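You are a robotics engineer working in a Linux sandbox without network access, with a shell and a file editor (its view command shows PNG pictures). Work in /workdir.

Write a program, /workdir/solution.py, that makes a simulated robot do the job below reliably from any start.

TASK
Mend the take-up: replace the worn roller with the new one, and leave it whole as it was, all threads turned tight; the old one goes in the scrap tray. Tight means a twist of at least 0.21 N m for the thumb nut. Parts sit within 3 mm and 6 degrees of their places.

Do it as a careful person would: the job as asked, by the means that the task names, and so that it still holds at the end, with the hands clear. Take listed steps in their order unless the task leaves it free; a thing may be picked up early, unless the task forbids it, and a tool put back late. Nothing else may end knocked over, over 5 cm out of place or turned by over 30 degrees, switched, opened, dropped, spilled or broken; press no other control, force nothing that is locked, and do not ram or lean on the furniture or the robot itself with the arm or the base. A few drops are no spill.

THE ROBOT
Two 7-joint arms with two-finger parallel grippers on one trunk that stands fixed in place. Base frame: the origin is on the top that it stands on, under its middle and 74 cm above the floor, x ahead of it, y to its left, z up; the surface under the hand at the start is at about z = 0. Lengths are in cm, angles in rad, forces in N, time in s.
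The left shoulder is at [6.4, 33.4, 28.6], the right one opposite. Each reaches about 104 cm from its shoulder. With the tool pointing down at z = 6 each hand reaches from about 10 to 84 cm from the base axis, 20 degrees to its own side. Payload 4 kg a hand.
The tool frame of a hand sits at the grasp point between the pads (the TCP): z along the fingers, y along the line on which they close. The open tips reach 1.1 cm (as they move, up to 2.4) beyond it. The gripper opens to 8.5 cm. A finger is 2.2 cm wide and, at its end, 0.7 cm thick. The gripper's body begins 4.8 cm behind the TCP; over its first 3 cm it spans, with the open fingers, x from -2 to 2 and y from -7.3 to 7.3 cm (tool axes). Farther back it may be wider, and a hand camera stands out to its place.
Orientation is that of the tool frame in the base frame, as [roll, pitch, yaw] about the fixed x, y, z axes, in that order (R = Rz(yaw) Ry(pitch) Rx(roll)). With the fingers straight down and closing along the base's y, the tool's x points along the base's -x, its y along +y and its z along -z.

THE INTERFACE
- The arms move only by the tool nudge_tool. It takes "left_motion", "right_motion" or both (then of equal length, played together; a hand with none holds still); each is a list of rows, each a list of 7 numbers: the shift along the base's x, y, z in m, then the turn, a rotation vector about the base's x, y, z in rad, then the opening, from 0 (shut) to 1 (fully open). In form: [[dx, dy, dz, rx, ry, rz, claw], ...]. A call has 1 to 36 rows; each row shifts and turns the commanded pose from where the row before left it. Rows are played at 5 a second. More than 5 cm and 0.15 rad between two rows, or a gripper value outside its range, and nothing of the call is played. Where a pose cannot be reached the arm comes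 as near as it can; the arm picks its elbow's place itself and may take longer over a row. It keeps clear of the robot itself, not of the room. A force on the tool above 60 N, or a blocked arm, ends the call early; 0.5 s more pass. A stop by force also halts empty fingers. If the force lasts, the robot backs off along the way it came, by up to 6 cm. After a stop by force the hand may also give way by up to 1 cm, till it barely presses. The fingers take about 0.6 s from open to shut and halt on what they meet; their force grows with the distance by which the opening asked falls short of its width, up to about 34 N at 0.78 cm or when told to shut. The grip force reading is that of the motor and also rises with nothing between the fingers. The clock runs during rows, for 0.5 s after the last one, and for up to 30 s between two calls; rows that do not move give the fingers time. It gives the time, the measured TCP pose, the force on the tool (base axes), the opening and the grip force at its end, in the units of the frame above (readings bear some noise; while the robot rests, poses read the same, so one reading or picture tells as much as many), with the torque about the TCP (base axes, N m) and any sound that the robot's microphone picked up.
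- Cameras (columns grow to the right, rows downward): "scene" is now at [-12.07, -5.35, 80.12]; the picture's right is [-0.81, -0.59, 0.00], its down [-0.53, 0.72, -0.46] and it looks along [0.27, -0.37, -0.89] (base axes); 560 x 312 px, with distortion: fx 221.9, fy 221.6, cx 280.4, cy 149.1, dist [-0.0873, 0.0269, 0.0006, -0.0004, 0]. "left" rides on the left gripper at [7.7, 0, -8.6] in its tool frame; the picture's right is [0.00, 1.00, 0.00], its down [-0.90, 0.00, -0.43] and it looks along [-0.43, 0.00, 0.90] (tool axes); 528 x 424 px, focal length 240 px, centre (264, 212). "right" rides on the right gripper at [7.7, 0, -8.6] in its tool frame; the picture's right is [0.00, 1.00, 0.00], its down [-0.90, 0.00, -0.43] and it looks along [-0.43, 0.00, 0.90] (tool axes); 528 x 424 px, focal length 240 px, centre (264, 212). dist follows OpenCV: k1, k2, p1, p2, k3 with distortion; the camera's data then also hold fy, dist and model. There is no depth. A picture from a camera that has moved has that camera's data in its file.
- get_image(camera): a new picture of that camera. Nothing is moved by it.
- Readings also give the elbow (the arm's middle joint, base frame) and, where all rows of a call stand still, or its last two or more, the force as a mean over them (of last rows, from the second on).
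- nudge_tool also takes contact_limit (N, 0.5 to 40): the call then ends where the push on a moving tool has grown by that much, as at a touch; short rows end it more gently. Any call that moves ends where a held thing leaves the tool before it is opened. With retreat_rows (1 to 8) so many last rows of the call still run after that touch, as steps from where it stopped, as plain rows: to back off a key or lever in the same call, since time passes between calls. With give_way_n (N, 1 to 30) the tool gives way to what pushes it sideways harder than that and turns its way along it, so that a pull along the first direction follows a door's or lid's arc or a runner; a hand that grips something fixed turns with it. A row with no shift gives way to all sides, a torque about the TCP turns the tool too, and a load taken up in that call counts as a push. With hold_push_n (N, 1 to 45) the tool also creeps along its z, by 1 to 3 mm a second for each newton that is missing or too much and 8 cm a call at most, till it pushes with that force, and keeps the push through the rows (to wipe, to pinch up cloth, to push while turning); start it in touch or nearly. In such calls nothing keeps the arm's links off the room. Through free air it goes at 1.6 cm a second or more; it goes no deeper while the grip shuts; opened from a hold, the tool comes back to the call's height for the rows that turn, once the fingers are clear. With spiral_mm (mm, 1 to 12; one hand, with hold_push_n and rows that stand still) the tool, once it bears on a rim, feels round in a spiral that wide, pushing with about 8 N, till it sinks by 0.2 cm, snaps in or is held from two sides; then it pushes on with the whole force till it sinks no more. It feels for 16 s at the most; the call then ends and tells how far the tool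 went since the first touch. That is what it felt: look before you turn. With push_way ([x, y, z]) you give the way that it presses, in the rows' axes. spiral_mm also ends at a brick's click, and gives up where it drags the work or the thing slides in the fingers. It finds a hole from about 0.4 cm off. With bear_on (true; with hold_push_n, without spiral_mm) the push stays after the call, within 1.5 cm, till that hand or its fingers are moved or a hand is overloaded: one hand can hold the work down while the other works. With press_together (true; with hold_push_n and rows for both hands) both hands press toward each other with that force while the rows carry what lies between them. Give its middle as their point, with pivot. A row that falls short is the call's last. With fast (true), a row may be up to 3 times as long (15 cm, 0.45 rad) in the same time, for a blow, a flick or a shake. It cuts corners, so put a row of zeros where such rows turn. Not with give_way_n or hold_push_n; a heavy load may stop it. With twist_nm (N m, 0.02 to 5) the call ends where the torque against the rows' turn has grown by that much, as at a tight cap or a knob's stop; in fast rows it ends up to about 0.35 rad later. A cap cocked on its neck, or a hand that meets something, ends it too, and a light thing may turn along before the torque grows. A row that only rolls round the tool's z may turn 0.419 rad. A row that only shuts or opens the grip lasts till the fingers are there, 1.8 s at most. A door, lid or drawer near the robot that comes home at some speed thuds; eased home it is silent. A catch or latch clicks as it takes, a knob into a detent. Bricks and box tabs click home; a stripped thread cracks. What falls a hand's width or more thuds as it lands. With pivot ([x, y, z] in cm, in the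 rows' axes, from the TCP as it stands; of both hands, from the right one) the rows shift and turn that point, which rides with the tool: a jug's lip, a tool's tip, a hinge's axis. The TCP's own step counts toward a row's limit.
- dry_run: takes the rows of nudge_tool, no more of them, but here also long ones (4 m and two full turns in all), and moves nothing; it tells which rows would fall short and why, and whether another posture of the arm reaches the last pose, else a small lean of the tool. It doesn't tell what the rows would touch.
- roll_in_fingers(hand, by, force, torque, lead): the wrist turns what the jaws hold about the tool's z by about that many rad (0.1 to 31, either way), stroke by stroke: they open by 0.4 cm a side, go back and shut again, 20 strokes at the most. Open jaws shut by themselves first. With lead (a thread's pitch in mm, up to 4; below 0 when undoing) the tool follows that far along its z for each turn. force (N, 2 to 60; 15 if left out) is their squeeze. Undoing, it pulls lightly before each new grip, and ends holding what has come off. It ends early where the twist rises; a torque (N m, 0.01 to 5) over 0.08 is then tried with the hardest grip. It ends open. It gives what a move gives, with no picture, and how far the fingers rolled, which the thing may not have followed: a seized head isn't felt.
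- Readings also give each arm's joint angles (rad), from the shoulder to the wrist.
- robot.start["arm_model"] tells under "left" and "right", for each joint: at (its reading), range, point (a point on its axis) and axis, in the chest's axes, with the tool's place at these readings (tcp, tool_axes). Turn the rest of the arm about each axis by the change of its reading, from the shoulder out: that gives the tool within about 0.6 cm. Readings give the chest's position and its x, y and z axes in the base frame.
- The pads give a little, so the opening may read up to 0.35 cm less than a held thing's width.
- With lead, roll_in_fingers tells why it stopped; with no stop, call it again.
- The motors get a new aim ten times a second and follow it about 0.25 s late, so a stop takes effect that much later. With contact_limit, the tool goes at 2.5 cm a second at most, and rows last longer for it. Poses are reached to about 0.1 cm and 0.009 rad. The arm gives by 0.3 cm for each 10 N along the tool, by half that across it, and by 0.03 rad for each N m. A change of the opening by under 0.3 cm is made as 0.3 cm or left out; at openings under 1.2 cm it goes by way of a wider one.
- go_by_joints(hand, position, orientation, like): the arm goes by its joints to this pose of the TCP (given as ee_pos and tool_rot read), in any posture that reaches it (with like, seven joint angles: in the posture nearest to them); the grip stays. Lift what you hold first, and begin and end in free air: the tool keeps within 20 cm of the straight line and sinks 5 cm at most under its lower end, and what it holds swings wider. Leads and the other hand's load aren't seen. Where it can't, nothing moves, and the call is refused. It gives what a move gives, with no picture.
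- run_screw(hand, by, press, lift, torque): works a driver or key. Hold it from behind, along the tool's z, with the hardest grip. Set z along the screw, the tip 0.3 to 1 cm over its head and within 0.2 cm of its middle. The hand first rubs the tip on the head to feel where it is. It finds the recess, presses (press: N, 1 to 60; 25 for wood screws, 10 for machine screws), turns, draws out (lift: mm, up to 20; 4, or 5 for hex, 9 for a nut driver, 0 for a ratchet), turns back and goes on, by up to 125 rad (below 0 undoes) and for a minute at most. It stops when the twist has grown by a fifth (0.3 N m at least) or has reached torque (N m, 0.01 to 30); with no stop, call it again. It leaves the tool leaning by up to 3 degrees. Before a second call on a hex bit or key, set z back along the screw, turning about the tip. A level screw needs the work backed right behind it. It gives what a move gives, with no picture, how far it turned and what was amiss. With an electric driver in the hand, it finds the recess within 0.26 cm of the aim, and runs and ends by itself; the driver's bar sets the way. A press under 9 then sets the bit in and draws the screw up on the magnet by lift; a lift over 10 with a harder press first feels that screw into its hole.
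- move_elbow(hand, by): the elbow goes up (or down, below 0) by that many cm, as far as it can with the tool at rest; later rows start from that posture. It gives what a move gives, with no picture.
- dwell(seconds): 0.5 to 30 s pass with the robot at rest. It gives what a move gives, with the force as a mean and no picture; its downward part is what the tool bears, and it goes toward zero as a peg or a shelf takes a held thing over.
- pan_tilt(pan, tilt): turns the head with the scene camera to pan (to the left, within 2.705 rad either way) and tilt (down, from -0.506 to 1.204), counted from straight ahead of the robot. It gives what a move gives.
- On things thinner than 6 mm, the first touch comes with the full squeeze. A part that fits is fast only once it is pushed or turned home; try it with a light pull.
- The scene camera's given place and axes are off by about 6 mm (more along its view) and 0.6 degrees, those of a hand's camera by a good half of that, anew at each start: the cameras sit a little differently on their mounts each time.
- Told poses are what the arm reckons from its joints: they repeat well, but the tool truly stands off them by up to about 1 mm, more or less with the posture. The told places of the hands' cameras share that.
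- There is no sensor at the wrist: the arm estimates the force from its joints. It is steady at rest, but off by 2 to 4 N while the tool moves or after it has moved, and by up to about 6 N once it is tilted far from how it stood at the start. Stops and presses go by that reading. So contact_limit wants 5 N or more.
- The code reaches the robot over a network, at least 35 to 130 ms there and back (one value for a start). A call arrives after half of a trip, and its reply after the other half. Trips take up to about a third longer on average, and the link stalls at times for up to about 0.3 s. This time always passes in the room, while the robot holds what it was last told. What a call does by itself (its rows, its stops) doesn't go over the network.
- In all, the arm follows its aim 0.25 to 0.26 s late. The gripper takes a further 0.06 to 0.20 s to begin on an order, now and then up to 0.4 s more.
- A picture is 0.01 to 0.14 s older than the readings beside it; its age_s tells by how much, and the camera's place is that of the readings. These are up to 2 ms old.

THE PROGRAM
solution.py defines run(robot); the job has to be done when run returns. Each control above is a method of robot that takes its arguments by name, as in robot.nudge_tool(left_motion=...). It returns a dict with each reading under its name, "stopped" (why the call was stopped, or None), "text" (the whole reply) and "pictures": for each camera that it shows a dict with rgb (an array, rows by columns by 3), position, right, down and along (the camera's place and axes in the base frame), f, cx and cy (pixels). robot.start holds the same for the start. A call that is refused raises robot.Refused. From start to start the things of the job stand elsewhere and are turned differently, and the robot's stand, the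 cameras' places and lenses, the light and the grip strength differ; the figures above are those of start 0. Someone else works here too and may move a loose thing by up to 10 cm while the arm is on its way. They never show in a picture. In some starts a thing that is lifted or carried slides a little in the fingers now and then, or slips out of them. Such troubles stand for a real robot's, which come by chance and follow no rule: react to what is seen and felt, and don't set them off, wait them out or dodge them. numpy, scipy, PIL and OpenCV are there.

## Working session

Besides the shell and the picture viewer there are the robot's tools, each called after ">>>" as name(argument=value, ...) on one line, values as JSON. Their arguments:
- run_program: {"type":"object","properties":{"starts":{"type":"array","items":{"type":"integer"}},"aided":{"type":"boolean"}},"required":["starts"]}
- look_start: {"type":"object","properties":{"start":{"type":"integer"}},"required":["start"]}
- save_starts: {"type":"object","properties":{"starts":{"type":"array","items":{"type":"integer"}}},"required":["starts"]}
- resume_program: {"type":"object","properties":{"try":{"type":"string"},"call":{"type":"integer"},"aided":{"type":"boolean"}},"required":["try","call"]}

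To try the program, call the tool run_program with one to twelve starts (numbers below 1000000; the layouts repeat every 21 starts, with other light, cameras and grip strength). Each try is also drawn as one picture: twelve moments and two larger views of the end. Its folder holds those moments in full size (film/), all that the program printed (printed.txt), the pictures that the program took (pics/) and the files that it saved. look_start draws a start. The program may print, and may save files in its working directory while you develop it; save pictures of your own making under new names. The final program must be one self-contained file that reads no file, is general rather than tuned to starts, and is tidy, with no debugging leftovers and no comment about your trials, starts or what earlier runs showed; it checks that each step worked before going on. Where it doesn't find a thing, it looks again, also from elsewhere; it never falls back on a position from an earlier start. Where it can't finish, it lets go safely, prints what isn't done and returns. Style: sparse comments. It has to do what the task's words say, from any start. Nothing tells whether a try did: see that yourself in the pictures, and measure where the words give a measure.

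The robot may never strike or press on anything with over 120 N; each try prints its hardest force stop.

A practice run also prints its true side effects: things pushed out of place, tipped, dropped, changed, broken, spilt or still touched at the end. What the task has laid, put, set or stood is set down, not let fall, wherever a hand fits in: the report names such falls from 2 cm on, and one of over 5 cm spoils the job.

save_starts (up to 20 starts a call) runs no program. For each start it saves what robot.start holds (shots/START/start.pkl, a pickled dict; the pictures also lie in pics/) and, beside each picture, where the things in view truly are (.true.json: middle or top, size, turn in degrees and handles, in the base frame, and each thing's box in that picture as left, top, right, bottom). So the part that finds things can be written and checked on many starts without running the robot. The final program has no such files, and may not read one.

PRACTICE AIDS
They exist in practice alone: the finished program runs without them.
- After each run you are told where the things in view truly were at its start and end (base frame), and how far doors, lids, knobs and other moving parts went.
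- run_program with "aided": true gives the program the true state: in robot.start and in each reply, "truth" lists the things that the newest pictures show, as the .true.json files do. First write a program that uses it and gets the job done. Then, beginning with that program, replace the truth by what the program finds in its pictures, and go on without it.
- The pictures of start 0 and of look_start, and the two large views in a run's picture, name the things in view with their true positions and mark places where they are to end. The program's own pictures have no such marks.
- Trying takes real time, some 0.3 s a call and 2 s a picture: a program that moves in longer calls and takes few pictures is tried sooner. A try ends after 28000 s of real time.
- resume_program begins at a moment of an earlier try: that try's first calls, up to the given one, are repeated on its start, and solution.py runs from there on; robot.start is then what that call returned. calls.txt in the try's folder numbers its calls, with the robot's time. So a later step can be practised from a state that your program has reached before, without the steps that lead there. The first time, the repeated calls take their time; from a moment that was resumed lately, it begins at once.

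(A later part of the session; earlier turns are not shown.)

View /workdir/runs/048_start440/film.png

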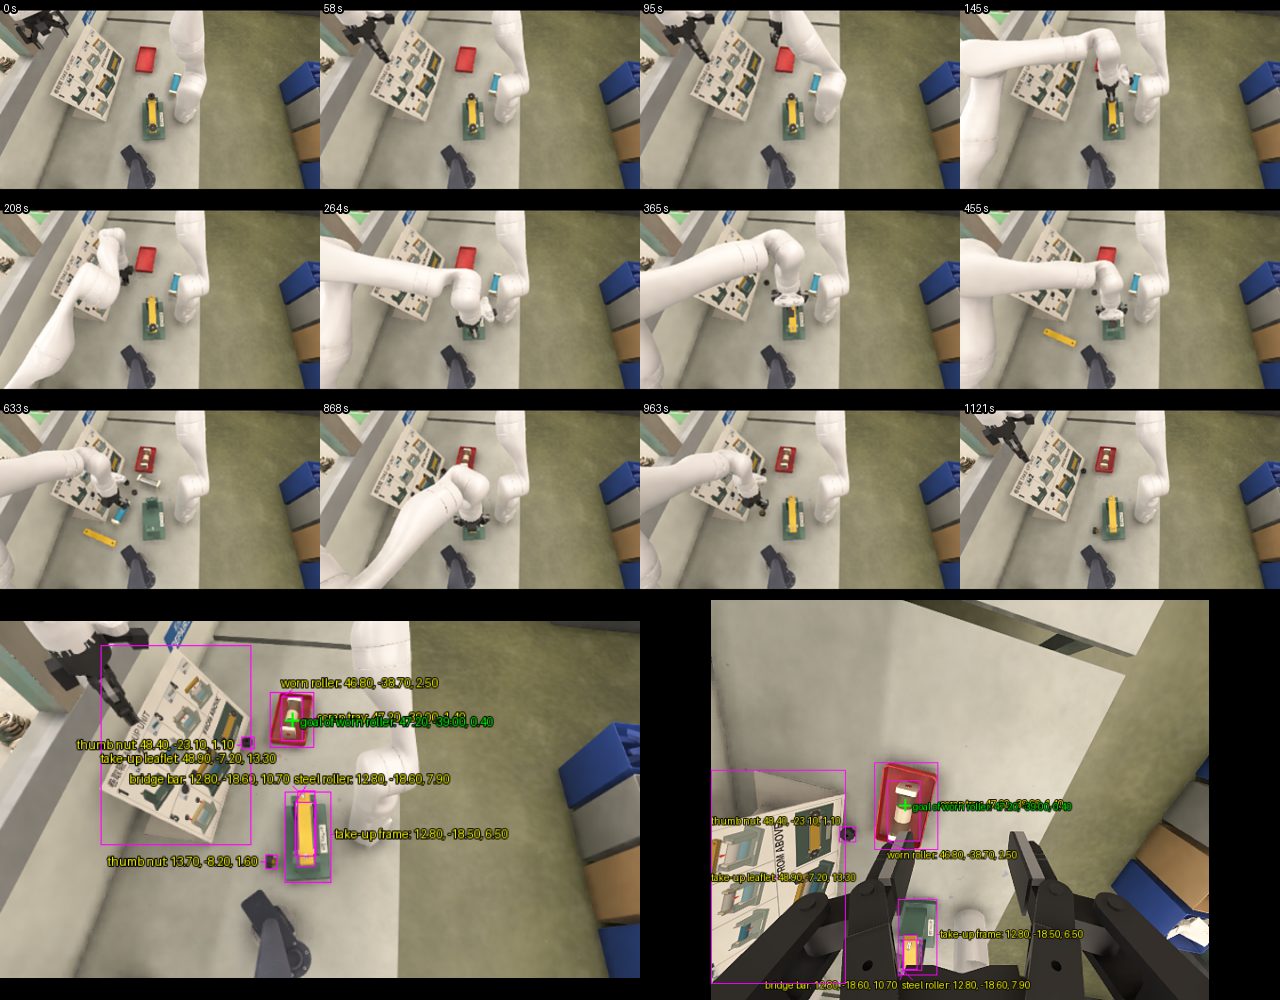

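```bash
cd /workdir && wc src/*.py && cat src/a_geometry.py src/d_arm.py
```

```text
  200   947  7126 src/a_geometry.py
  208  1379  9809 src/b_models.py
  264  1878 15446 src/c_vision.py
  301  1622 13953 src/d_arm.py
  377  2343 20332 src/e_cell.py
  512  3099 26479 src/f_job.py
 1862 11268 93145 total
"""Mend the take-up: swap its worn roller for the new one. Lengths are in cm."""
import contextlib
import copy
import functools
import itertools

import cv2
import numpy as np
from scipy.spatial import ConvexHull
from scipy.spatial.transform import Rotation

UP = np.array([0.0, 0.0, 1.0])


class Trouble(Exception):
    """A step did not work out."""


class Setback(Trouble):
    """A try at a step did not work out, and another one may."""


# ---------------------------------------------------------------- poses and solids

def pose(at=(0, 0, 0), turn=(0, 0, 0)):
    """One pose, or one for each row of `turn`."""
    R = Rotation.from_rotvec(np.array(turn, float)).as_matrix()
    T = np.zeros((*R.shape[:-2], 4, 4))
    T[..., :3, :3], T[..., :3, 3], T[..., 3, 3] = R, at, 1
    return T


def flat(x, y, z=0.0, yaw=0.0):
    return pose((x, y, z), (0, 0, yaw))


def inv(T):
    return np.linalg.inv(T)


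def carry(T, points):
    """Points moved by one pose, or by each of a stack of poses."""
    return points @ T[..., :3, :3].swapaxes(-1, -2) + (T[:3, 3] if T.ndim == 2 else T[:, None, :3, 3])


def heading(T):
    return np.arctan2(T[1, 0], T[0, 0])


def rotvec(R):
    return Rotation.from_matrix(R[..., :3, :3]).as_rotvec()


def wrap(angle, period=2 * np.pi):
    return (angle + period / 2) % period - period / 2


def unit(v):
    return v / np.maximum(np.linalg.norm(v, axis=-1, keepdims=True), 1e-9)


def onto(a, b):
    """The least turn that takes one direction onto another."""
    axis = np.cross(a, b)
    return unit(axis + (1e-8, 0, 0)) * np.arctan2(np.linalg.norm(axis), np.dot(a, b))


def gap(A, B):
    return np.linalg.norm(A[:3, 3] - B[:3, 3])


def raised(T, by):
    return pose(UP * by) @ T


class Solid:
    """A convex piece: its corners, face planes and edges."""

    def __init__(self, corners, colour=None, drawn=True):
        self.corners, self.colour, self.drawn = np.array(corners, float), colour, drawn
        self.middle = self.corners.mean(0)
        self.radius = np.linalg.norm(self.corners - self.middle, axis=1).max()
        hull = ConvexHull(self.corners)
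        self.planes = np.unique(hull.equations.round(5) + 0.0, axis=0)
        self.edges = []
        for i, j in itertools.product(range(len(hull.simplices) if drawn else 0), range(3)):
            k = hull.neighbors[i, j]
            n, m = hull.equations[i, :3], hull.equations[k, :3]
            if i < k and n @ m < 0.9999:
                a, b = self.corners[np.delete(hull.simplices[i], j)]
                self.edges.append((a, b, n, m))


def corners(x, y, z):
    return np.array(list(itertools.product(x, y, z)), float)


def box(x, y, z, colour=None, drawn=True):
    return Solid(corners(x, y, z), colour, drawn)


def ring(radius, count=24):
    a = np.arange(count) * 2 * np.pi / count
    return np.stack([np.cos(a), np.sin(a)], 1) * np.reshape(radius, (-1, 1))


def rod(axis, span, radius, colour=None, at=(0, 0, 0), drawn=True, sides=24):
    ends = [np.insert(ring(radius, sides), axis, s, axis=1) for s in span]
    return Solid(np.vstack(ends) + at, colour, drawn)


def limb(a, b, radius):
    ball = radius * unit(np.delete(corners(*[(-1, 0, 1)] * 3), 13, axis=0))
    return Solid(np.vstack([a + ball, b + ball]), drawn=False)


def loop(points, normal):
    """Edges of a closed outline that is drawn on a face."""
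    return [(a, b, normal, normal) for a, b in zip(points, np.roll(points, -1, 0))]


def circle(x, y, z, radius, side=1):
    return loop(np.insert(ring(radius, 16), 2, 0, axis=1) + (x, y, z), UP * side)


def rim(points, z, side):
    """Edges of a level outline, counterclockwise, between a top or bottom face and its walls."""
    return [(a, b, n, unit(np.cross(b - a, UP))) for a, b, n, _ in loop(np.insert(points, 2, z, axis=1), UP * side)]


def rounded(x, y, radius):
    arcs = ring(radius, 24)[1::2]
    return arcs + np.sign(arcs) * (x - radius, y - radius)


def facing(rows, eye):
    """Which edge points face an eye at this place, or at each of these places."""
    a, b = (eye @ n.T > (rows[:, :3] * n).sum(1) for n in (rows[:, 6:9], rows[:, 9:12]))
    return np.where(rows[:, 12] > 0, a | b, a != b)


class Shape:
    """Solids, with points along their edges for matching to pictures."""

    def __init__(self, solids, outlines=(), spacing=0.25):
        self.solids, self.outlines = solids, list(outlines)
        self.colours = np.array([s.colour or "" for s in solids])
        self.corners = np.vstack([s.corners for s in solids])
        self.low, self.high = self.corners.min(0), self.corners.max(0)
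        rows = []
        for a, b, n, m in [e for s in solids for e in s.edges] + self.outlines:
            count = int(np.ceil(np.linalg.norm(b - a) / spacing))
            crease = not 0.8 < n @ m < 0.99999
            for t in (np.arange(count) + 0.5) / count:
                rows.append(np.r_[a + t * (b - a), unit(b - a), n, m, crease])
        self.rows = np.array(rows).reshape(-1, 13)
        self.sparse = np.random.default_rng(0).permutation(self.rows)[:240]

    def depth(self, eye, points, shrink=0.0):
        """Where the sight lines to the points first meet each solid (1 is at the point)."""
        first, sight = np.full((len(self.solids), len(points)), np.inf), points - eye
        lines = unit(sight)
        for row, s in zip(first, self.solids):
            to_middle = s.middle - eye
            near = np.flatnonzero(to_middle @ to_middle - (lines @ to_middle) ** 2 < (s.radius + 0.1) ** 2)
            start = s.planes[:, :3] @ eye + s.planes[:, 3] + shrink
            slope = sight[near] @ s.planes[:, :3].T
            t = -start / np.where(np.abs(slope) < 1e-9, 1e-9, slope)
            enter = np.where(slope < -1e-9, t, 0).max(1)
            hit = enter < np.where(slope >= -1e-9, t, np.inf).min(1)
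            row[near[hit]] = enter[hit]
        return first

    def distance(self, points, within):
        """A lower bound of each point's distance, close where it is under `within`."""
        d = np.linalg.norm(np.maximum(np.maximum(self.low - points, points - self.high), 0), axis=-1)
        near = d < within
        if near.any():
            p = points[near]
            exact = np.min([(p @ s.planes[:, :3].T + s.planes[:, 3]).max(-1) for s in self.solids], 0)
            d[near] = np.where(d[near] > 0, np.maximum(d[near], exact), exact)
        return d


def distances(points, members, within=2.0):
    """How far each point is from the nearest of these (shape, pose) pairs."""
    return np.min([shape.distance(carry(inv(T), points), within) for shape, T in members], 0)


def heights(points, members):
    """The same, with the bench top counted in."""
    return np.minimum(points[..., 2], distances(points, members))


def joined(members):
    """One shape out of several, each at its pose."""
    solids = [Solid(carry(T, s.corners), s.colour, s.drawn) for shape, T in members for s in shape.solids]
    outlines = [(carry(T, a), carry(T, b), T[:3, :3] @ n, T[:3, :3] @ m)
                for shape, T in members for a, b, n, m in shape.outlines]
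    return Shape(solids, outlines)


# ---------------------------------------------------------------- moving an arm

FULL_OPENING = 8.5


def to_state(T):
    """Place, turn about the vertical and lean: straight lines in these keep a load level."""
    R = T[:3, :3] @ DOWN
    x, y, z, w = Rotation.from_matrix(R).as_quat()
    yaw = wrap(2 * np.arctan2(z, w))
    return np.r_[T[:3, 3], yaw, rotvec(flat(0, 0, 0, -yaw)[:3, :3] @ R)[:2]]


def to_poses(states):
    T = np.tile(np.eye(4), (len(states), 1, 1))
    turn = Rotation.from_rotvec(states[:, 3:4] * UP)
    lean = Rotation.from_rotvec(np.c_[states[:, 4:], np.zeros(len(states))])
    T[:, :3, :3], T[:, :3, 3] = (turn * lean).as_matrix() @ DOWN, states[:, :3]
    return T


def between(a, b, step, turn):
    d = b - a
    angle = abs(d[3]) + np.linalg.norm(d[4:])
    count = int(np.ceil(max(np.linalg.norm(d[:3]) / step, angle / turn, 1e-6)))
    return a + d * np.linspace(0, 1, count + 1)[1:, None]


def apart(a, b):
    return np.linalg.norm((a - b) * (1, 1, 1, 7, 20, 20), axis=-1)


def arrives(states, goal):
    return len(states) > 0 and apart(states[-1], goal) < 1e-6


def search(start, ends, advance, rng):
    """Grow random trees from the start and from the ends until they meet."""
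    trees = [[start]], [[end] for end in ends]

    def grow(tree, target):
        branch = tree[apart(np.array([branch[-1] for branch in tree]), target).argmin()]
        states = advance(branch[-1], target)
        if len(states) > 1 or arrives(states, target):
            tree.append(branch + [states[-1 if arrives(states, target) else -2]])
            return tree[-1]
        return None

    for i in range(500):
        tree, other = trees[i % 2], trees[1 - i % 2]
        target = tree[rng.integers(len(tree))][-1] + rng.normal(0, (9, 9, 7, 1.0, 0.12, 0.12))
        target[2], target[4:] = min(target[2] + 4, 48), target[4:] * rng.uniform(0.3, 1)
        first = grow(tree, target)
        second = first and grow(other, first[-1])
        if second and arrives(second, first[-1]):
            return (first + second[-2::-1])[::1 - 2 * (i % 2)]
    return None


def shortened(path, advance):
    short, i = [path[0]], 0
    while i < len(path) - 1:
        i = next((k for k in range(len(path) - 1, i + 1, -1) if arrives(advance(path[i], path[k]), path[k])), i + 1)
        short.append(path[i])
    return short


class Arm:
    def __init__(self, cell, side):
        self.cell, self.side = cell, side
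        model = cell.robot.start["arm_model"][side]
        joints = np.array(model["point"])
        self.shoulder = np.array([*joints[0, :2], joints[1, 2]]) + cell.reading["chest position"]
        self.upper, self.fore, self.wrist = np.linalg.norm(
            np.diff([joints[1], joints[3], joints[5], model["tcp"]], axis=0), axis=1)
        self.sense = round(model["axis"][0][2])
        self.column = Shape([rod(2, (0, self.shoulder[2] + 4), 6.4, at=self.shoulder * (1, 1, 0), drawn=False)])
        self.claw = float(np.clip(self.width / FULL_OPENING, 0, 1))
        self.load, self.failed = None, []
        self.camera_fix = np.eye(4)
        self.start = self.rest = self.tool

    def read(self, name):
        return np.array(self.cell.reading[f"{self.side}_{name}"], float)

    @property
    def tool(self):
        return pose(self.read("ee_pos"), Rotation.from_euler("xyz", self.read("tool_rot")).as_rotvec())

    where = tool

    @property
    def width(self):
        return float(self.read("gripper_width"))

    def body(self, at_rest=False):
        T = self.rest if at_rest else self.tool
        elbow = self.posture(T[None])[0][0] if at_rest else self.read("elbow")
        wrist = carry(T, -self.wrist * UP)
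        return Shape([limb(self.shoulder, elbow, 5.8), limb(elbow, wrist, 5.5),
                      limb(wrist, carry(T, -11 * UP), 5.0), limb(*carry(T, corners((0,), (-3.5, 3.5), (-3,))), 4.5),
                      limb(*carry(T, corners((3, 7.6), (0,), (-9.8,))), 2.0)])

    # ---- what the arm can do, reckoned for its elbow-up posture

    def posture(self, T):
        """Elbow, wrist and the slack (about cm) to the nearest joint limit, for each pose."""
        x, z = T[:, :3, 0], T[:, :3, 2]
        wrist = T[:, :3, 3] - self.wrist * z
        span = np.linalg.norm(wrist - self.shoulder, axis=1)
        along = unit(wrist - self.shoulder)
        side = unit(np.cross(UP, along))
        foot = np.clip((span ** 2 + self.upper ** 2 - self.fore ** 2) / (2 * span), -self.upper, self.upper)
        elbow = (self.shoulder + along * foot[:, None]
                 + np.cross(along, side) * np.sqrt(self.upper ** 2 - foot ** 2)[:, None])
        fore = unit(wrist - elbow)
        hinge = unit(np.cross(fore, z))
        bend = np.arccos(np.clip((fore * z).sum(1), -1, 1))
        roll = np.arctan2((x * hinge).sum(1), (x * np.cross(z, hinge)).sum(1))
        swing = np.arctan2(along[:, 1], along[:, 0]) * np.sign(self.shoulder[1])
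        slack = np.min([span - 25.2, self.upper + self.fore - 1.2 - span, 20 * (1.95 - bend), 20 * (bend - 0.2),
                        20 * (2.9 - np.abs(roll)), 20 * (2.9 - swing), 40 * (swing + 1.95),
                        20 * (hinge * side).sum(1), np.linalg.norm((wrist - self.shoulder)[:, :2], axis=1) - 15], 0)
        return elbow, wrist, slack

    def clearance(self, T, obstacles, width, load=None, table=True):
        """The least distance (up to 5) from hand, forearm and load to anything, for each pose."""
        balls = hand_balls(width)
        if load is not None:
            balls = np.vstack([balls, np.c_[load, np.zeros(len(load))]])
        points = carry(T, balls[:, :3])
        elbow, wrist, _ = self.posture(T)
        forearm = wrist[:, None] + (elbow - wrist)[:, None] * np.linspace(0.2, 1, 5)[:, None]
        points, radii = np.concatenate([points, forearm], 1), np.r_[balls[:, 3], [5.0] * 5]
        least = np.minimum((points[..., 2] - radii).min(1), 5) if table else np.full(len(T), 5.0)
        for shape, place in obstacles:
            least = np.minimum(least, (shape.distance(carry(inv(place), points), radii + 5) - radii).min(1))
        return least

    def own_load(self):
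        return None if self.load is None else carry(self.load.T, self.load.bulk)

    # ---- playing rows

    def rows(self, poses, claw=None):
        """Rows through these poses from the first on, without piling up rounding errors."""
        poses = np.array(poses)
        shifts = np.diff((poses[:, :3, 3] - poses[0, :3, 3]).round(2), axis=0) / 100
        turns = rotvec(poses[1:, :3, :3] @ poses[:-1, :3, :3].transpose(0, 2, 1))
        return np.c_[shifts, turns, np.full(len(shifts), self.claw if claw is None else claw)].tolist()

    def still(self, count=1):
        return [[0.0] * 6 + [self.claw]] * count

    def closing(self, width):
        return [[0.0] * 6 + [float(np.clip(width / FULL_OPENING, 0, 1))]]

    def turning(self, angle, rise=0.0, claw=0.0):
        count = int(abs(angle) / 0.4) + 1
        heights = np.diff(np.linspace(0, rise, count + 1).round(2)) / 100
        return [[0, 0, z, 0, 0, angle / count, claw] for z in heights]

    def play(self, rows, **options):
        """True if all rows were played."""
        for i in range(0, len(rows), 36):
            reply = self.cell.call("nudge_tool", **{f"{self.side}_motion": rows[i:i + 36]}, **options)
            self.claw = rows[i:i + 36][-1][6]
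            if self.load and (self.width < self.load.width - 1 or "left the tool" in (reply["stopped"] or "")):
                raise Setback(f"the {self.let_go().name} slipped out of the fingers")
            if reply["stopped"] or "out of reach" in reply["text"]:
                return False
        return True

    def let_go(self):
        part, self.load = self.load, None
        part.put(part.where)
        return part

    def set_opening(self, width):
        self.play(self.closing(width))

    def line(self, goal, step=2.0, start=None):
        a, b = to_state(self.tool if start is None else start), to_state(goal)
        b[3] = a[3] + wrap(b[3] - a[3])
        return self.rows(to_poses(np.vstack([a, between(a, b, step, 0.12)])))

    def slide(self, goal, step=2.0, **options):
        return self.play(self.line(goal, step), **options)

    def settle(self, goal, within=0.04, arm=2.0):
        """Work the tool onto a pose; `arm` is how far from the TCP the error counts."""
        for _ in range(6):
            T = self.tool
            off = np.linalg.norm((goal[:3, 3] - T[:3, 3]) * (1, 1, 0.3))
            if off < within and arm * np.linalg.norm(rotvec(inv(T) @ goal)) < within:
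                return
            self.play(self.line(goal, 1.0) + self.still())

    # ---- routes

    def routes(self, goal):
        """Clear routes to a pose as lists of states: over the top if that will do, else found by search."""
        a, b = to_state(self.tool), to_state(goal)
        obstacles, load = self.cell.obstacles(self), self.own_load()
        width = max(self.width, self.claw * FULL_OPENING)

        def measure(states):
            T = to_poses(states)
            return np.stack([self.clearance(T, obstacles, width, load), self.posture(T)[2]])

        def advance(p, q):
            """The states from p toward q as far as they keep the margin, which narrows at the ends."""
            states = between(p, q, 1.5, 0.1)
            away = np.linalg.norm(states[:, None, :3] - np.stack([a, b])[:, :3], axis=2)
            narrowed = at_ends - 0.2 + np.where(at_ends < 0, 0.3, 0.1) * away
            allowed = np.minimum([[margin], [0.0]], narrowed.min(2))
            return states[np.cumprod((measure(states) >= allowed).all(0)) > 0]

        at_ends = measure(np.stack([a, b]))[:, None]
        if at_ends[..., 1].min() < -0.4:
            return
        ends = [b + 2 * np.pi * turns * np.eye(6)[3] for turns in (-1, 0, 1)]
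        ends = sorted((end for end in ends if abs(end[3] - a[3]) < 2.6 * np.pi), key=lambda end: apart(a, end))
        for margin in (2.0, 1.0, 0.4):
            for rise, end in itertools.product((0, 4, 8, 14, 22), ends):
                z = max(a[2], b[2]) + rise
                path = [a, np.r_[a[:2], z, a[3:]], np.r_[end[:2], z, end[3:]], end]
                if z < 50 and all(arrives(advance(p, q), q) for p, q in zip(path, path[1:])):
                    yield shortened(path, advance)
                    break
            for _ in range(2):
                path = search(a, ends, advance, self.cell.rng)
                if path is None:
                    break
                yield shortened(path, advance)

    def reaches(self, states):
        """Ask the robot whether the arm can go through these states."""
        fine = [states[:1]] + [between(p, q, 15, 0.7) for p, q in zip(states, states[1:])]
        rows = self.rows(to_poses(np.vstack(fine)))
        try:
            return "every row is in reach" in self.cell.robot.dry_run(**{f"{self.side}_motion": rows})["text"]
        except self.cell.robot.Refused:
            return False

    def travel(self, goal, then=()):
        for path in itertools.islice(self.routes(goal), 6):
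            check = np.array([path[-1], *map(to_state, then)])
            check[:, 3] = np.unwrap(check[:, 3])
            if not self.reaches([*path[:-1], *check]):
                continue
            states = [path[0]]
            for p, q in zip(path, path[1:]):
                leg = between(p, q, 3.0 if self.load else 4.0, 0.14)
                before = leg[-2] if len(leg) > 1 else p
                states += [*leg[:-1], 0.3 * before + 0.7 * q, q, q]
            if not self.play(self.rows(to_poses(np.array(states)))) and gap(self.tool, goal) > 1:
                raise Setback(f"the {self.side} arm was stopped on its way")
            return True
        return False

    def bearing(self):
        """The direction from the shoulder to the wrist, and whether the shoulder has wound itself away from it."""
        x, y, _ = carry(self.tool, -self.wrist * UP) - self.shoulder
        return np.arctan2(y, x), abs(self.sense * self.read("joint angles")[0] - np.arctan2(y, x)) > 1.3

    def untwist(self):
        """If the shoulder has wound itself up, swing it back high in the air; True if that was done."""
        now, wound = self.bearing()
        if not wound:
            return False
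        for reach, bearing, outward in itertools.product((40, 45), now + np.array([0, -0.4, 0.4, -0.8, 0.8]), (0, 1)):
            x, y = self.shoulder[:2] + reach * np.array([np.cos(bearing), np.sin(bearing)])
            spot = tool_pose((x, y, 40), bearing if outward else heading(self.tool))
            if self.clearance(spot[None], self.cell.obstacles(self), FULL_OPENING)[0] > 4.5 and self.travel(spot):
                with contextlib.suppress(self.cell.robot.Refused):
                    self.cell.call("go_by_joints", hand=self.side, position=self.read("ee_pos").tolist(),
                                   orientation=self.read("tool_rot").tolist(),
                                   like=[self.sense * float(bearing), 0.3, 0, 1.25, 0, 1.6, 0])
                if not self.bearing()[1]:
                    return True
        return False

    def go(self, goal, then=()):
        """Go to a pose round all obstacles; False unless it and those in `then` are in reach."""
        if self.travel(goal, then) or (self.untwist() and self.travel(goal, then)):
            return True
        self.failed.append(then[0] if len(then) else goal)
        return False

    def retire(self):
        """Go to the rest pose and put the elbow up; False if there is no way there."""
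        self.untwist()
        if gap(self.tool, self.rest) > 3 and not self.go(self.rest):
            return False
        if np.linalg.norm(self.read("elbow") - self.posture(self.tool[None])[0]) > 4:
            with contextlib.suppress(self.cell.robot.Refused):
                self.cell.call("move_elbow", hand=self.side, by=20)
        return True
```

```bash
cd /workdir && cat src/e_cell.py
```

```text
# ---------------------------------------------------------------- knowing where things are

# How far a pose may be from where it is expected: shifts, then turns.
ON_BENCH = np.array([0.6, 0.6, 0.1, 0.004, 0.004, 0.06])
IN_FRAME = np.array([0.15, 0.15, 0.3, 0.03, 0.03, 0.03])
IN_TRAY = np.array([0.6, 0.6, 0.3, 0.02, 0.02, 0.06])
IN_HAND = np.array([0.35, 0.1, 0.3, 0.03, 0.08, 0.02])
CAMERA = np.array([7.7, 0, -8.6])  # in the tool frame
CAMERA_MOUNT = np.array([0.35, 0.35, 0.5, 0.008, 0.008, 0.008])
FAINT, LIKELY, FAIR, GOOD, SURE = 0.33, 0.5, 0.62, 0.72, 0.8
AHEAD = np.array([22.0, 0.0, 0.0])
GROUND = np.insert(np.dstack(np.meshgrid(*[np.arange(-80.0, 81)] * 2)), 2, 0, axis=2)


def look_up(chart, points):
    """What a chart of the ground holds at these points."""
    column, row = np.moveaxis(np.clip(np.rint(points - GROUND[0, 0]).astype(int), 0, len(GROUND) - 1), -1, 0)[:2]
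    return chart[row, column]


def best(*finds):
    return max(finds, key=lambda find: find[0])


class Cell:
    """The robot, the things round it, and the looking that keeps track of them."""

    def __init__(self, robot):
        self.robot, self.reading = robot, robot.start
        self.arms = [Arm(self, "left"), Arm(self, "right")]
        self.fixtures = [(shape, np.eye(4)) for shape in [mast_shape()] + [arm.column for arm in self.arms]]
        self.wall = []
        self.frame, self.tray = Thing("take-up", frame_shape()), Thing("scrap tray", tray_shape())
        self.leaflet = Thing("leaflet", leaflet_shape(), period=2 * np.pi)
        self.worn, self.new = roller("worn roller", "brown", 3.7), roller("new roller", "blue", 3.7)
        self.steel, self.bar = roller("steel roller", "shiny", 7.9), bridge_bar()
        self.nuts = [thumb_nut("first thumb nut", -1), thumb_nut("second thumb nut", 1)]
        self.parts = [self.new, self.worn, self.steel, self.bar, *self.nuts]
        self.things = [self.leaflet, self.frame, self.tray, *self.parts]
        for part in self.parts[1:]:
            part.T, part.holder = part.seat, self.frame
        self.bench_votes = np.zeros(GROUND.shape[:2], np.float32)
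        self.rng = np.random.default_rng(0)

    def call(self, control, **arguments):
        self.reading = getattr(self.robot, control)(**arguments)
        return self.reading

    def other(self, arm):
        return self.arms[arm is self.arms[0]]

    def placed(self, *skip):
        """Shape and pose of each thing whose place is known."""
        return [(t.shape, t.where) for t in self.things if t.known and t not in skip]

    def obstacles(self, arm, *skip, at_rest=False):
        return self.fixtures + self.wall + [(self.other(arm).body(at_rest), np.eye(4))] + self.placed(arm.load, *skip)

    def model(self, thing):
        """What to look for: the take-up goes with the parts that are in it."""
        if thing is not self.frame:
            return thing
        members = [(part.shape, part.T) for part in self.parts if part.holder is thing]
        return Thing(thing.name, joined([(thing.shape, np.eye(4))] + members))

    def screens(self, thing):
        inside = [part for part in self.parts if part.holder is thing]
        return self.placed(thing, *inside)

    # ---- pictures

    def develop(self, picture, arm):
        hands = [(gripper_shape(round(a.width, 1)), a.tool) if a is arm else (a.body(), np.eye(4)) for a in self.arms]
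        return Shot(picture, self.fixtures + hands, arm.camera_fix if arm else np.eye(4))

    def shoot(self, arm=None):
        self.call("dwell", seconds=0.5)
        camera = arm.side if arm else "scene"
        return self.develop(self.robot.get_image(camera=camera)["pictures"][camera], arm)

    def glance(self, point):
        """A picture from the head, turned toward a point."""
        x, y, z = np.r_[point[:2], 0] - self.robot.start["pictures"]["scene"]["position"]
        self.call("pan_tilt", pan=float(np.clip(np.arctan2(y, x), -2.7, 2.7)),
                  tilt=float(min(np.arctan2(-z, np.hypot(x, y)), 1.2)))
        return self.shoot()

    def views(self, arm, point, distance):
        """Clear tool poses, one for each heading, that show a point well above the fingers."""
        yaws = np.arange(0, 2 * np.pi, np.pi / 8)
        options = list(itertools.product((0, -0.25, 0.25, -0.5), (0.15, -0.1, 0.4), yaws))
        T = np.array([tool_pose(point, yaw, pitch) @ pose((ahead * distance - 4, 0, -distance))
                      for pitch, ahead, yaw in options])
        obstacles = self.obstacles(arm, at_rest=True)
        good = (arm.posture(T)[2] > 1) & (arm.clearance(T, obstacles, FULL_OPENING) > 2.5)
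        views = {}
        for (*_, yaw), tool in zip(itertools.compress(options, good), T[good]):
            eye = carry(tool, CAMERA)
            sights = (shape.depth(carry(inv(at), eye), carry(inv(at), point[None])) for shape, at in obstacles)
            if all(sight.min() > 0.8 for sight in sights):
                views.setdefault(yaw, tool)
        return list(views.values())

    def take_turn(self, arm):
        """Make room for an arm by sending the other one to its rest."""
        other = self.other(arm)
        if not (other.retire() or (arm.retire() and other.retire())):
            raise Setback(f"the {other.side} arm cannot get out of the way")

    def look_at(self, point, distance):
        """A picture of a point from whichever hand can get a view of it, from farther off if need be."""
        arms = sorted(self.arms, key=lambda a: gap(a.tool, pose(point)) + 30 * (gap(a.tool, a.rest) < 3))
        for farther, arm in itertools.product((0, 6, 14), arms):
            views = self.views(arm, point, distance + farther)
            views.sort(key=lambda T: abs(np.linalg.norm(rotvec(inv(arm.tool) @ T)) - 0.9) + self.rng.uniform(0, 1))
            if views:
                self.take_turn(arm)
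                if any(arm.go(view) for view in views[:4]):
                    return self.shoot(arm)
        return None

    def map_bench(self, shots):
        for shot in shots:
            uv, depth = shot.project(GROUND)
            seen = shot.shows(uv, depth, cv2.erode(shot.depths(self.placed()), np.ones((3, 3))))
            self.bench_votes += np.minimum(sample(shot.signs["bench"], uv), 0.6) * seen

    def bench_margins(self):
        """How far each place is from the end of what was seen as bench or lies between things on it."""
        feet = np.vstack([carry(T, shape.corners) for shape, T in self.fixtures + self.placed()])
        sides = ConvexHull(feet[feet[:, 2] < 1, :2]).equations
        between_things = (GROUND[..., :2] @ sides[:, :2].T + sides[:, 2]).max(-1) < 1
        bench = np.uint8(between_things | (cv2.medianBlur(self.bench_votes, 5) > 0.2))
        pieces = cv2.connectedComponents(cv2.morphologyEx(bench, cv2.MORPH_OPEN, np.ones((7, 7))))[1]
        return cv2.distanceTransform(np.uint8(pieces == np.median(pieces[between_things])), cv2.DIST_L2, 5)

    # ---- finding things

    def fit(self, thing, guess, shot, screens, spread, axes=np.eye(4), tries=5):
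        """The likeness and pose of the best fit from a guess and from poses round it."""
        found, middle = (0.0, guess), pose(guess[:3, 3], rotvec(axes))
        for i in range(tries):
            off = self.rng.normal(0, spread) * (i > 0)
            for start in middle @ pose(off[:3], off[3:]) @ inv(middle) @ guess @ thing.spins:
                T = refine(thing.shape, start, [shot], screens, spread, axes=axes)[0]
                found = best(found, (shot.likeness(thing.shape, T, screens), T))
            if found[0] > SURE:
                break
        return found

    def possible(self, thing, T):
        """True if a thing at this pose rests on something and is not inside anything."""
        skin, core = (carry(T, size * thing.shape.sparse[:, :3]) for size in (1, 0.4))
        screens = self.screens(thing)
        return (all(gap(T, nut.where) > 3 for nut in self.nuts if thing in self.nuts and nut is not thing)
                and heights(skin, self.placed(thing, self.leaflet)).min() < 0.9
                and (heights(skin, screens) < -0.5).mean() < 0.06 and (heights(core, screens) < 0).mean() < 0.3)

    def fit_loose(self, thing, guess, shot, askew, tries=5):
        """The likeness and pose of a thing that nothing holds, lying flat or askew."""
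        model, screens = self.model(thing), self.screens(thing)
        if askew:
            spread = np.r_[0.5, 0.5, 0.5, 0.3 * thing.looseness]
            likeness, T = self.fit(model, guess, shot, screens, spread, guess, tries)
        else:
            likeness, T = self.fit(model, thing.resting(guess), shot, screens, ON_BENCH, tries=tries)
        T = thing.upright(T) if askew else thing.resting(T)
        return (likeness - 0.07 * askew) * (thing not in self.parts or self.possible(thing, T)), T

    def match(self, thing, shot):
        """The likeness and pose of a thing near where it is thought to be."""
        if thing.holder is self.frame:
            return self.at_home(thing, shot)
        if thing.holder is None:
            found = self.fit_loose(thing, thing.T, shot, False)
            if thing in self.parts and (thing.askew or found[0] < SURE):
                return best(found, self.fit_loose(thing, thing.T, shot, True))
            return found
        fit = functools.partial(self.fit, thing, thing.where, shot, self.placed(thing), axes=thing.holder.where)
        found = fit(IN_TRAY if thing.holder is self.tray else IN_HAND)
        if found[0] < SURE:
            likeness, T = fit(np.r_[0.15 * thing.size, 3 * IN_HAND[1:]], tries=16)
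            return best(found, (likeness - 0.05, T))
        return found

    def at_home(self, part, shot):
        """The likeness and pose of a part in its place in the take-up."""
        home = part.where if part.holder is self.frame else self.frame.T @ part.slot
        likeness, T = self.fit(part, home, shot, self.placed(part), IN_FRAME, self.frame.T)
        return likeness * (gap(T, home) < 0.6 and T[2, 2] > np.cos(0.1)), T

    def track(self, thing, shot, least=LIKELY):
        """Bring a thing's pose up to date; False if the picture does not show it near there."""
        likeness, T = self.match(thing, shot)
        if thing in self.nuts:  # its turn about its own axis is of no account
            T = pose(T[:3, 3], onto(thing.where[:3, 2], T[:3, 2])) @ pose(turn=rotvec(thing.where))
        if likeness > least and thing.holder is not self.frame:
            thing.put(T, thing.holder)
        return likeness > least

    def still_there(self, thing, shot):
        before = thing.where
        return self.track(thing, shot) and gap(before, thing.where) < 1.5

    def adopt(self, thing, T):
        if thing.known and thing.period == np.pi and T[:3, 0] @ thing.where[:3, 0] < 0:
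            T = T @ flat(0, 0, 0, np.pi)
        thing.put(T)
        if thing in self.parts and self.tray.known:
            if (np.abs(carry(inv(self.tray.T) @ T, thing.bulk)) < self.tray.shape.high + (0, 0, 2.5)).all():
                thing.put(T, self.tray)

    def spot(self, thing, shots, around, radius):
        """Search pictures for a thing that stands on the bench."""
        model, finds = self.model(thing), [(0, None)]
        for shot in shots:
            for score, guess in shot.candidates(model, self.screens(thing), around, radius):
                likeness, T = self.fit_loose(thing, guess, shot, False, 3)
                finds.append((likeness * (likeness > LIKELY) * (0.5 + 0.5 * score), T))
                if likeness > SURE:
                    break
        score, T = best(*finds)
        if score > 0:
            self.adopt(thing, T)
        return score > 0

    def sweep(self, thing, shots, hands=True):
        """New pictures, with their aims, of wherever a thing could be hidden from these and from each other."""
        focus = next((t.where[:3, 3] for t in (thing, self.frame) if t.known), AHEAD)
        unseen = GROUND[::4, ::4].reshape(-1, 3) + 2 * UP
        unseen = unseen[np.linalg.norm(unseen - AHEAD, axis=1) < 62]
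        unseen = unseen[distances(unseen, self.fixtures + self.wall + self.screens(thing)) > 1]
        for attempt in range(30):
            for shot in shots:
                uv, depth = shot.project(unseen)
                nearest = cv2.erode(shot.depths(self.screens(thing)), np.ones((5, 5)))
                unseen = unseen[~(shot.shows(uv, depth, nearest) & (thing.size * shot.f > 18 * depth))]
            if attempt == 2:
                yield from ((self.glance(point), point) for point in np.insert(ring(35, 4), 2, 0, axis=1))
            if not len(unseen):
                return
            near = np.linalg.norm(unseen[:, None] - unseen, axis=2) < 10
            point = unseen[(np.log(near.sum(1)) - np.linalg.norm(unseen - focus, axis=1) / 6).argmax()]
            unseen = unseen[np.linalg.norm(unseen - point, axis=1) > 5]
            shot = self.look_at(point, 18 + thing.size) if hands else self.glance(point)
            shots = [shot] if shot else []
            yield from ((shot, point) for shot in shots)

    def find(self, thing, shots, hands=True):
        """Search these pictures for a thing that stands on the bench, then look round for it."""
        area = (thing.where[:3, 3], 30) if thing.known else (AHEAD, 62)
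        if not self.spot(thing, shots, *area):
            if not any(self.spot(thing, [shot], *area) for shot, _ in self.sweep(thing, shots, hands)):
                raise Trouble(f"the {thing.name} is nowhere to be seen")

    def traces(self, part, shot, around, radius):
        """Likenesses and poses at which a picture may show a lost part, the best first."""
        screens = self.screens(part)
        finds = [best((0.6 * score, guess), self.fit_loose(part, guess, shot, False, 3))
                 for score, guess in shot.candidates(part, screens, around, radius)]
        if gap(shot.camera, pose(around)) < 55:
            finds += [best(*[self.fit_loose(part, part.upright(guess), shot, askew, 1) for askew in (False, True)])
                      for guess in shot.askew_candidates(part, screens, around, radius, self.rng)]
        self.map_bench([shot])
        bench = cv2.dilate(self.bench_margins(), np.ones((int(part.size) + 5,) * 2))
        finds = [(likeness - 0.15 * (look_up(bench, T[:3, 3]) == 0), T) for likeness, T in finds
                 if np.linalg.norm((T[:3, 3] - around)[:2]) < radius]
        return sorted(finds, key=lambda find: -find[0])

    def confirm(self, part, likeness, T):
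        """Take closer looks at a trace of a part; True if two pictures show it lying the same way."""
        for _ in range(4):
            shot, before, last = self.look_at(T[:3, 3], 10 + part.size), likeness, T
            likeness, T = best((0, None), *self.traces(part, shot, T[:3, 3], 6) if shot else [])
            if likeness < LIKELY:
                break
            if min(likeness, before) > FAIR and likeness + before > 2 * GOOD:
                if gap(T, last) < 2 and ((T @ part.rolls)[:, :3, 2] @ last[:3, 2]).max() > 0.85:
                    self.adopt(part, T)
                    return True
        return False

    def back_home(self, part, shot):
        """True if a close look shows a lost part in its place in the take-up."""
        likeness = self.at_home(part, shot)[0]
        if likeness > LIKELY and gap(shot.camera, self.frame.T) > 40:
            shot = self.look_at(carry(self.frame.T, part.seat[:3, 3]), 16)
            likeness = self.at_home(part, shot)[0] if shot else 0
        if likeness > GOOD and part.holder is not self.frame:
            part.T, part.holder = part.slot, self.frame
        return likeness > LIKELY and part.holder is self.frame

    def hunt(self, part, first):
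        """Find a part that has slipped or been moved, wherever and however it lies."""
        tried = []
        for shot, point in itertools.chain([(first, part.where[:3, 3])], self.sweep(part, [first])):
            if self.back_home(part, shot):
                return
            for likeness, T in self.traces(part, shot, point, max(30, 0.6 * gap(shot.camera, pose(point)))):
                if likeness > FAINT + 0.25 * sum(gap(T, other) < 4 for other in tried):
                    tried.append(T)
                    if self.confirm(part, likeness, T):
                        return
                    if len(tried) % 3 == 0:
                        break
        raise Trouble(f"the {part.name} is nowhere to be seen")

    def calibrate(self, arm, thing):
        """Learn how a hand's camera sits on its mount from views round a thing; True if they agree."""
        shape, shots, yaws, places = self.model(thing).shape, [], [], []
        self.take_turn(arm)
        for _ in range(4):
            views = self.views(arm, carry(thing.T, (shape.low + shape.high) / 2), 15)
            views = [T for T in views if all(abs(wrap(heading(T) - yaw)) > 1.1 for yaw in yaws)]
            views.sort(key=lambda T: 9 * (1 + T[2, 2]) + 0.2 * abs(wrap(heading(T) - heading(arm.tool))))
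            if not any(arm.go(view) for view in views[:4]):
                break
            shots.append(self.shoot(arm))
            if not self.spot(thing, shots[-1:], thing.T[:3, 3], 4):
                self.find(thing, shots[-1:])
                return False
            yaws.append(heading(arm.tool))
            places.append(thing.T[:3, 3])
        if len(shots) < 2:
            return False
        screens, guess = self.screens(thing), pose(np.mean(places, 0), rotvec(thing.T))
        T, fix = refine(shape, guess, shots, screens, (1, 1, 0.03, 0.001, 0.001, 0.1),
                        (12, 9, 9, 6, 6, 4, 3, 2, 2), camera_spread=CAMERA_MOUNT)
        for shot in shots:
            shot.camera = shot.camera @ fix
        if min(shot.likeness(shape, T, screens) for shot in shots) < FAIR:
            return False
        thing.T, arm.camera_fix = T, arm.camera_fix @ fix
        for other in (self.leaflet, self.new):
            self.track(other, max(shots, key=lambda s: len(s.edges(other.shape, other.T, self.screens(other))[0])))
        self.map_bench(shots)
        return True

    def survey(self):
        pictures = self.robot.start["pictures"]
        shots = [self.develop(pictures["scene"], None)] + [self.develop(pictures[a.side], a) for a in self.arms]
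        self.find(self.leaflet, shots, hands=False)
        self.assume_wall()
        self.find(self.frame, shots, hands=False)
        for arm in self.arms:
            arm.rest = self.resting_pose(arm)
        self.find(self.tray, shots)
        self.find(self.new, shots)
        if abs(wrap(heading(self.new.T) - heading(self.frame.T))) > np.pi / 2:
            self.new.T = self.new.T @ flat(0, 0, 0, np.pi)
        self.map_bench(shots)

    def assume_wall(self, part=None, spare=0):
        """Take nothing for free behind the leaflet but where the hands started, and `spare` cm behind a part."""
        def depth(T, points):
            return carry(inv(self.leaflet.T) @ T, points)[:, 1]

        back, top = self.leaflet.shape.high[1:]
        balls = hand_balls(FULL_OPENING)
        low = max(back - 2, depth(part.where, part.bulk).max() + spare if spare else 0)
        high = max([back, low] + [(depth(arm.start, balls[:, :3]) + balls[:, 3]).max() + 1 for arm in self.arms])
        self.wall = [(Shape([box((-150, 150), (low, 90), (0, top - 2), drawn=False),
                             box((-150, 150), (high, 90), (0, 150), drawn=False)]), self.leaflet.T)]

    def resting_pose(self, arm):
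        """A pose high up near the arm's start, well clear of the take-up and of the other arm."""
        start = arm.start
        steps = np.arange(-24, 25, 4)
        T = np.array([tool_pose((x, y, 38), yaw) for x in start[0, 3] + steps for y in start[1, 3] + steps
                      for yaw in np.arange(0, 2 * np.pi, np.pi / 6)])
        room = np.minimum(arm.posture(T)[2], arm.clearance(T, self.obstacles(arm), FULL_OPENING))
        away = np.linalg.norm(T[:, :2, 3] - self.frame.T[:2, 3], axis=1)
        way = np.linalg.norm(T[:, :3, 3] - start[:3, 3], axis=1)
        outward = (T[:, :2, 0] * unit(T[:, :2, 3] - arm.shoulder[:2])).sum(1)
        return T[(5 * np.minimum(room, 4) + 0.2 * np.minimum(away, 60) - 0.1 * way + outward).argmax()]
```

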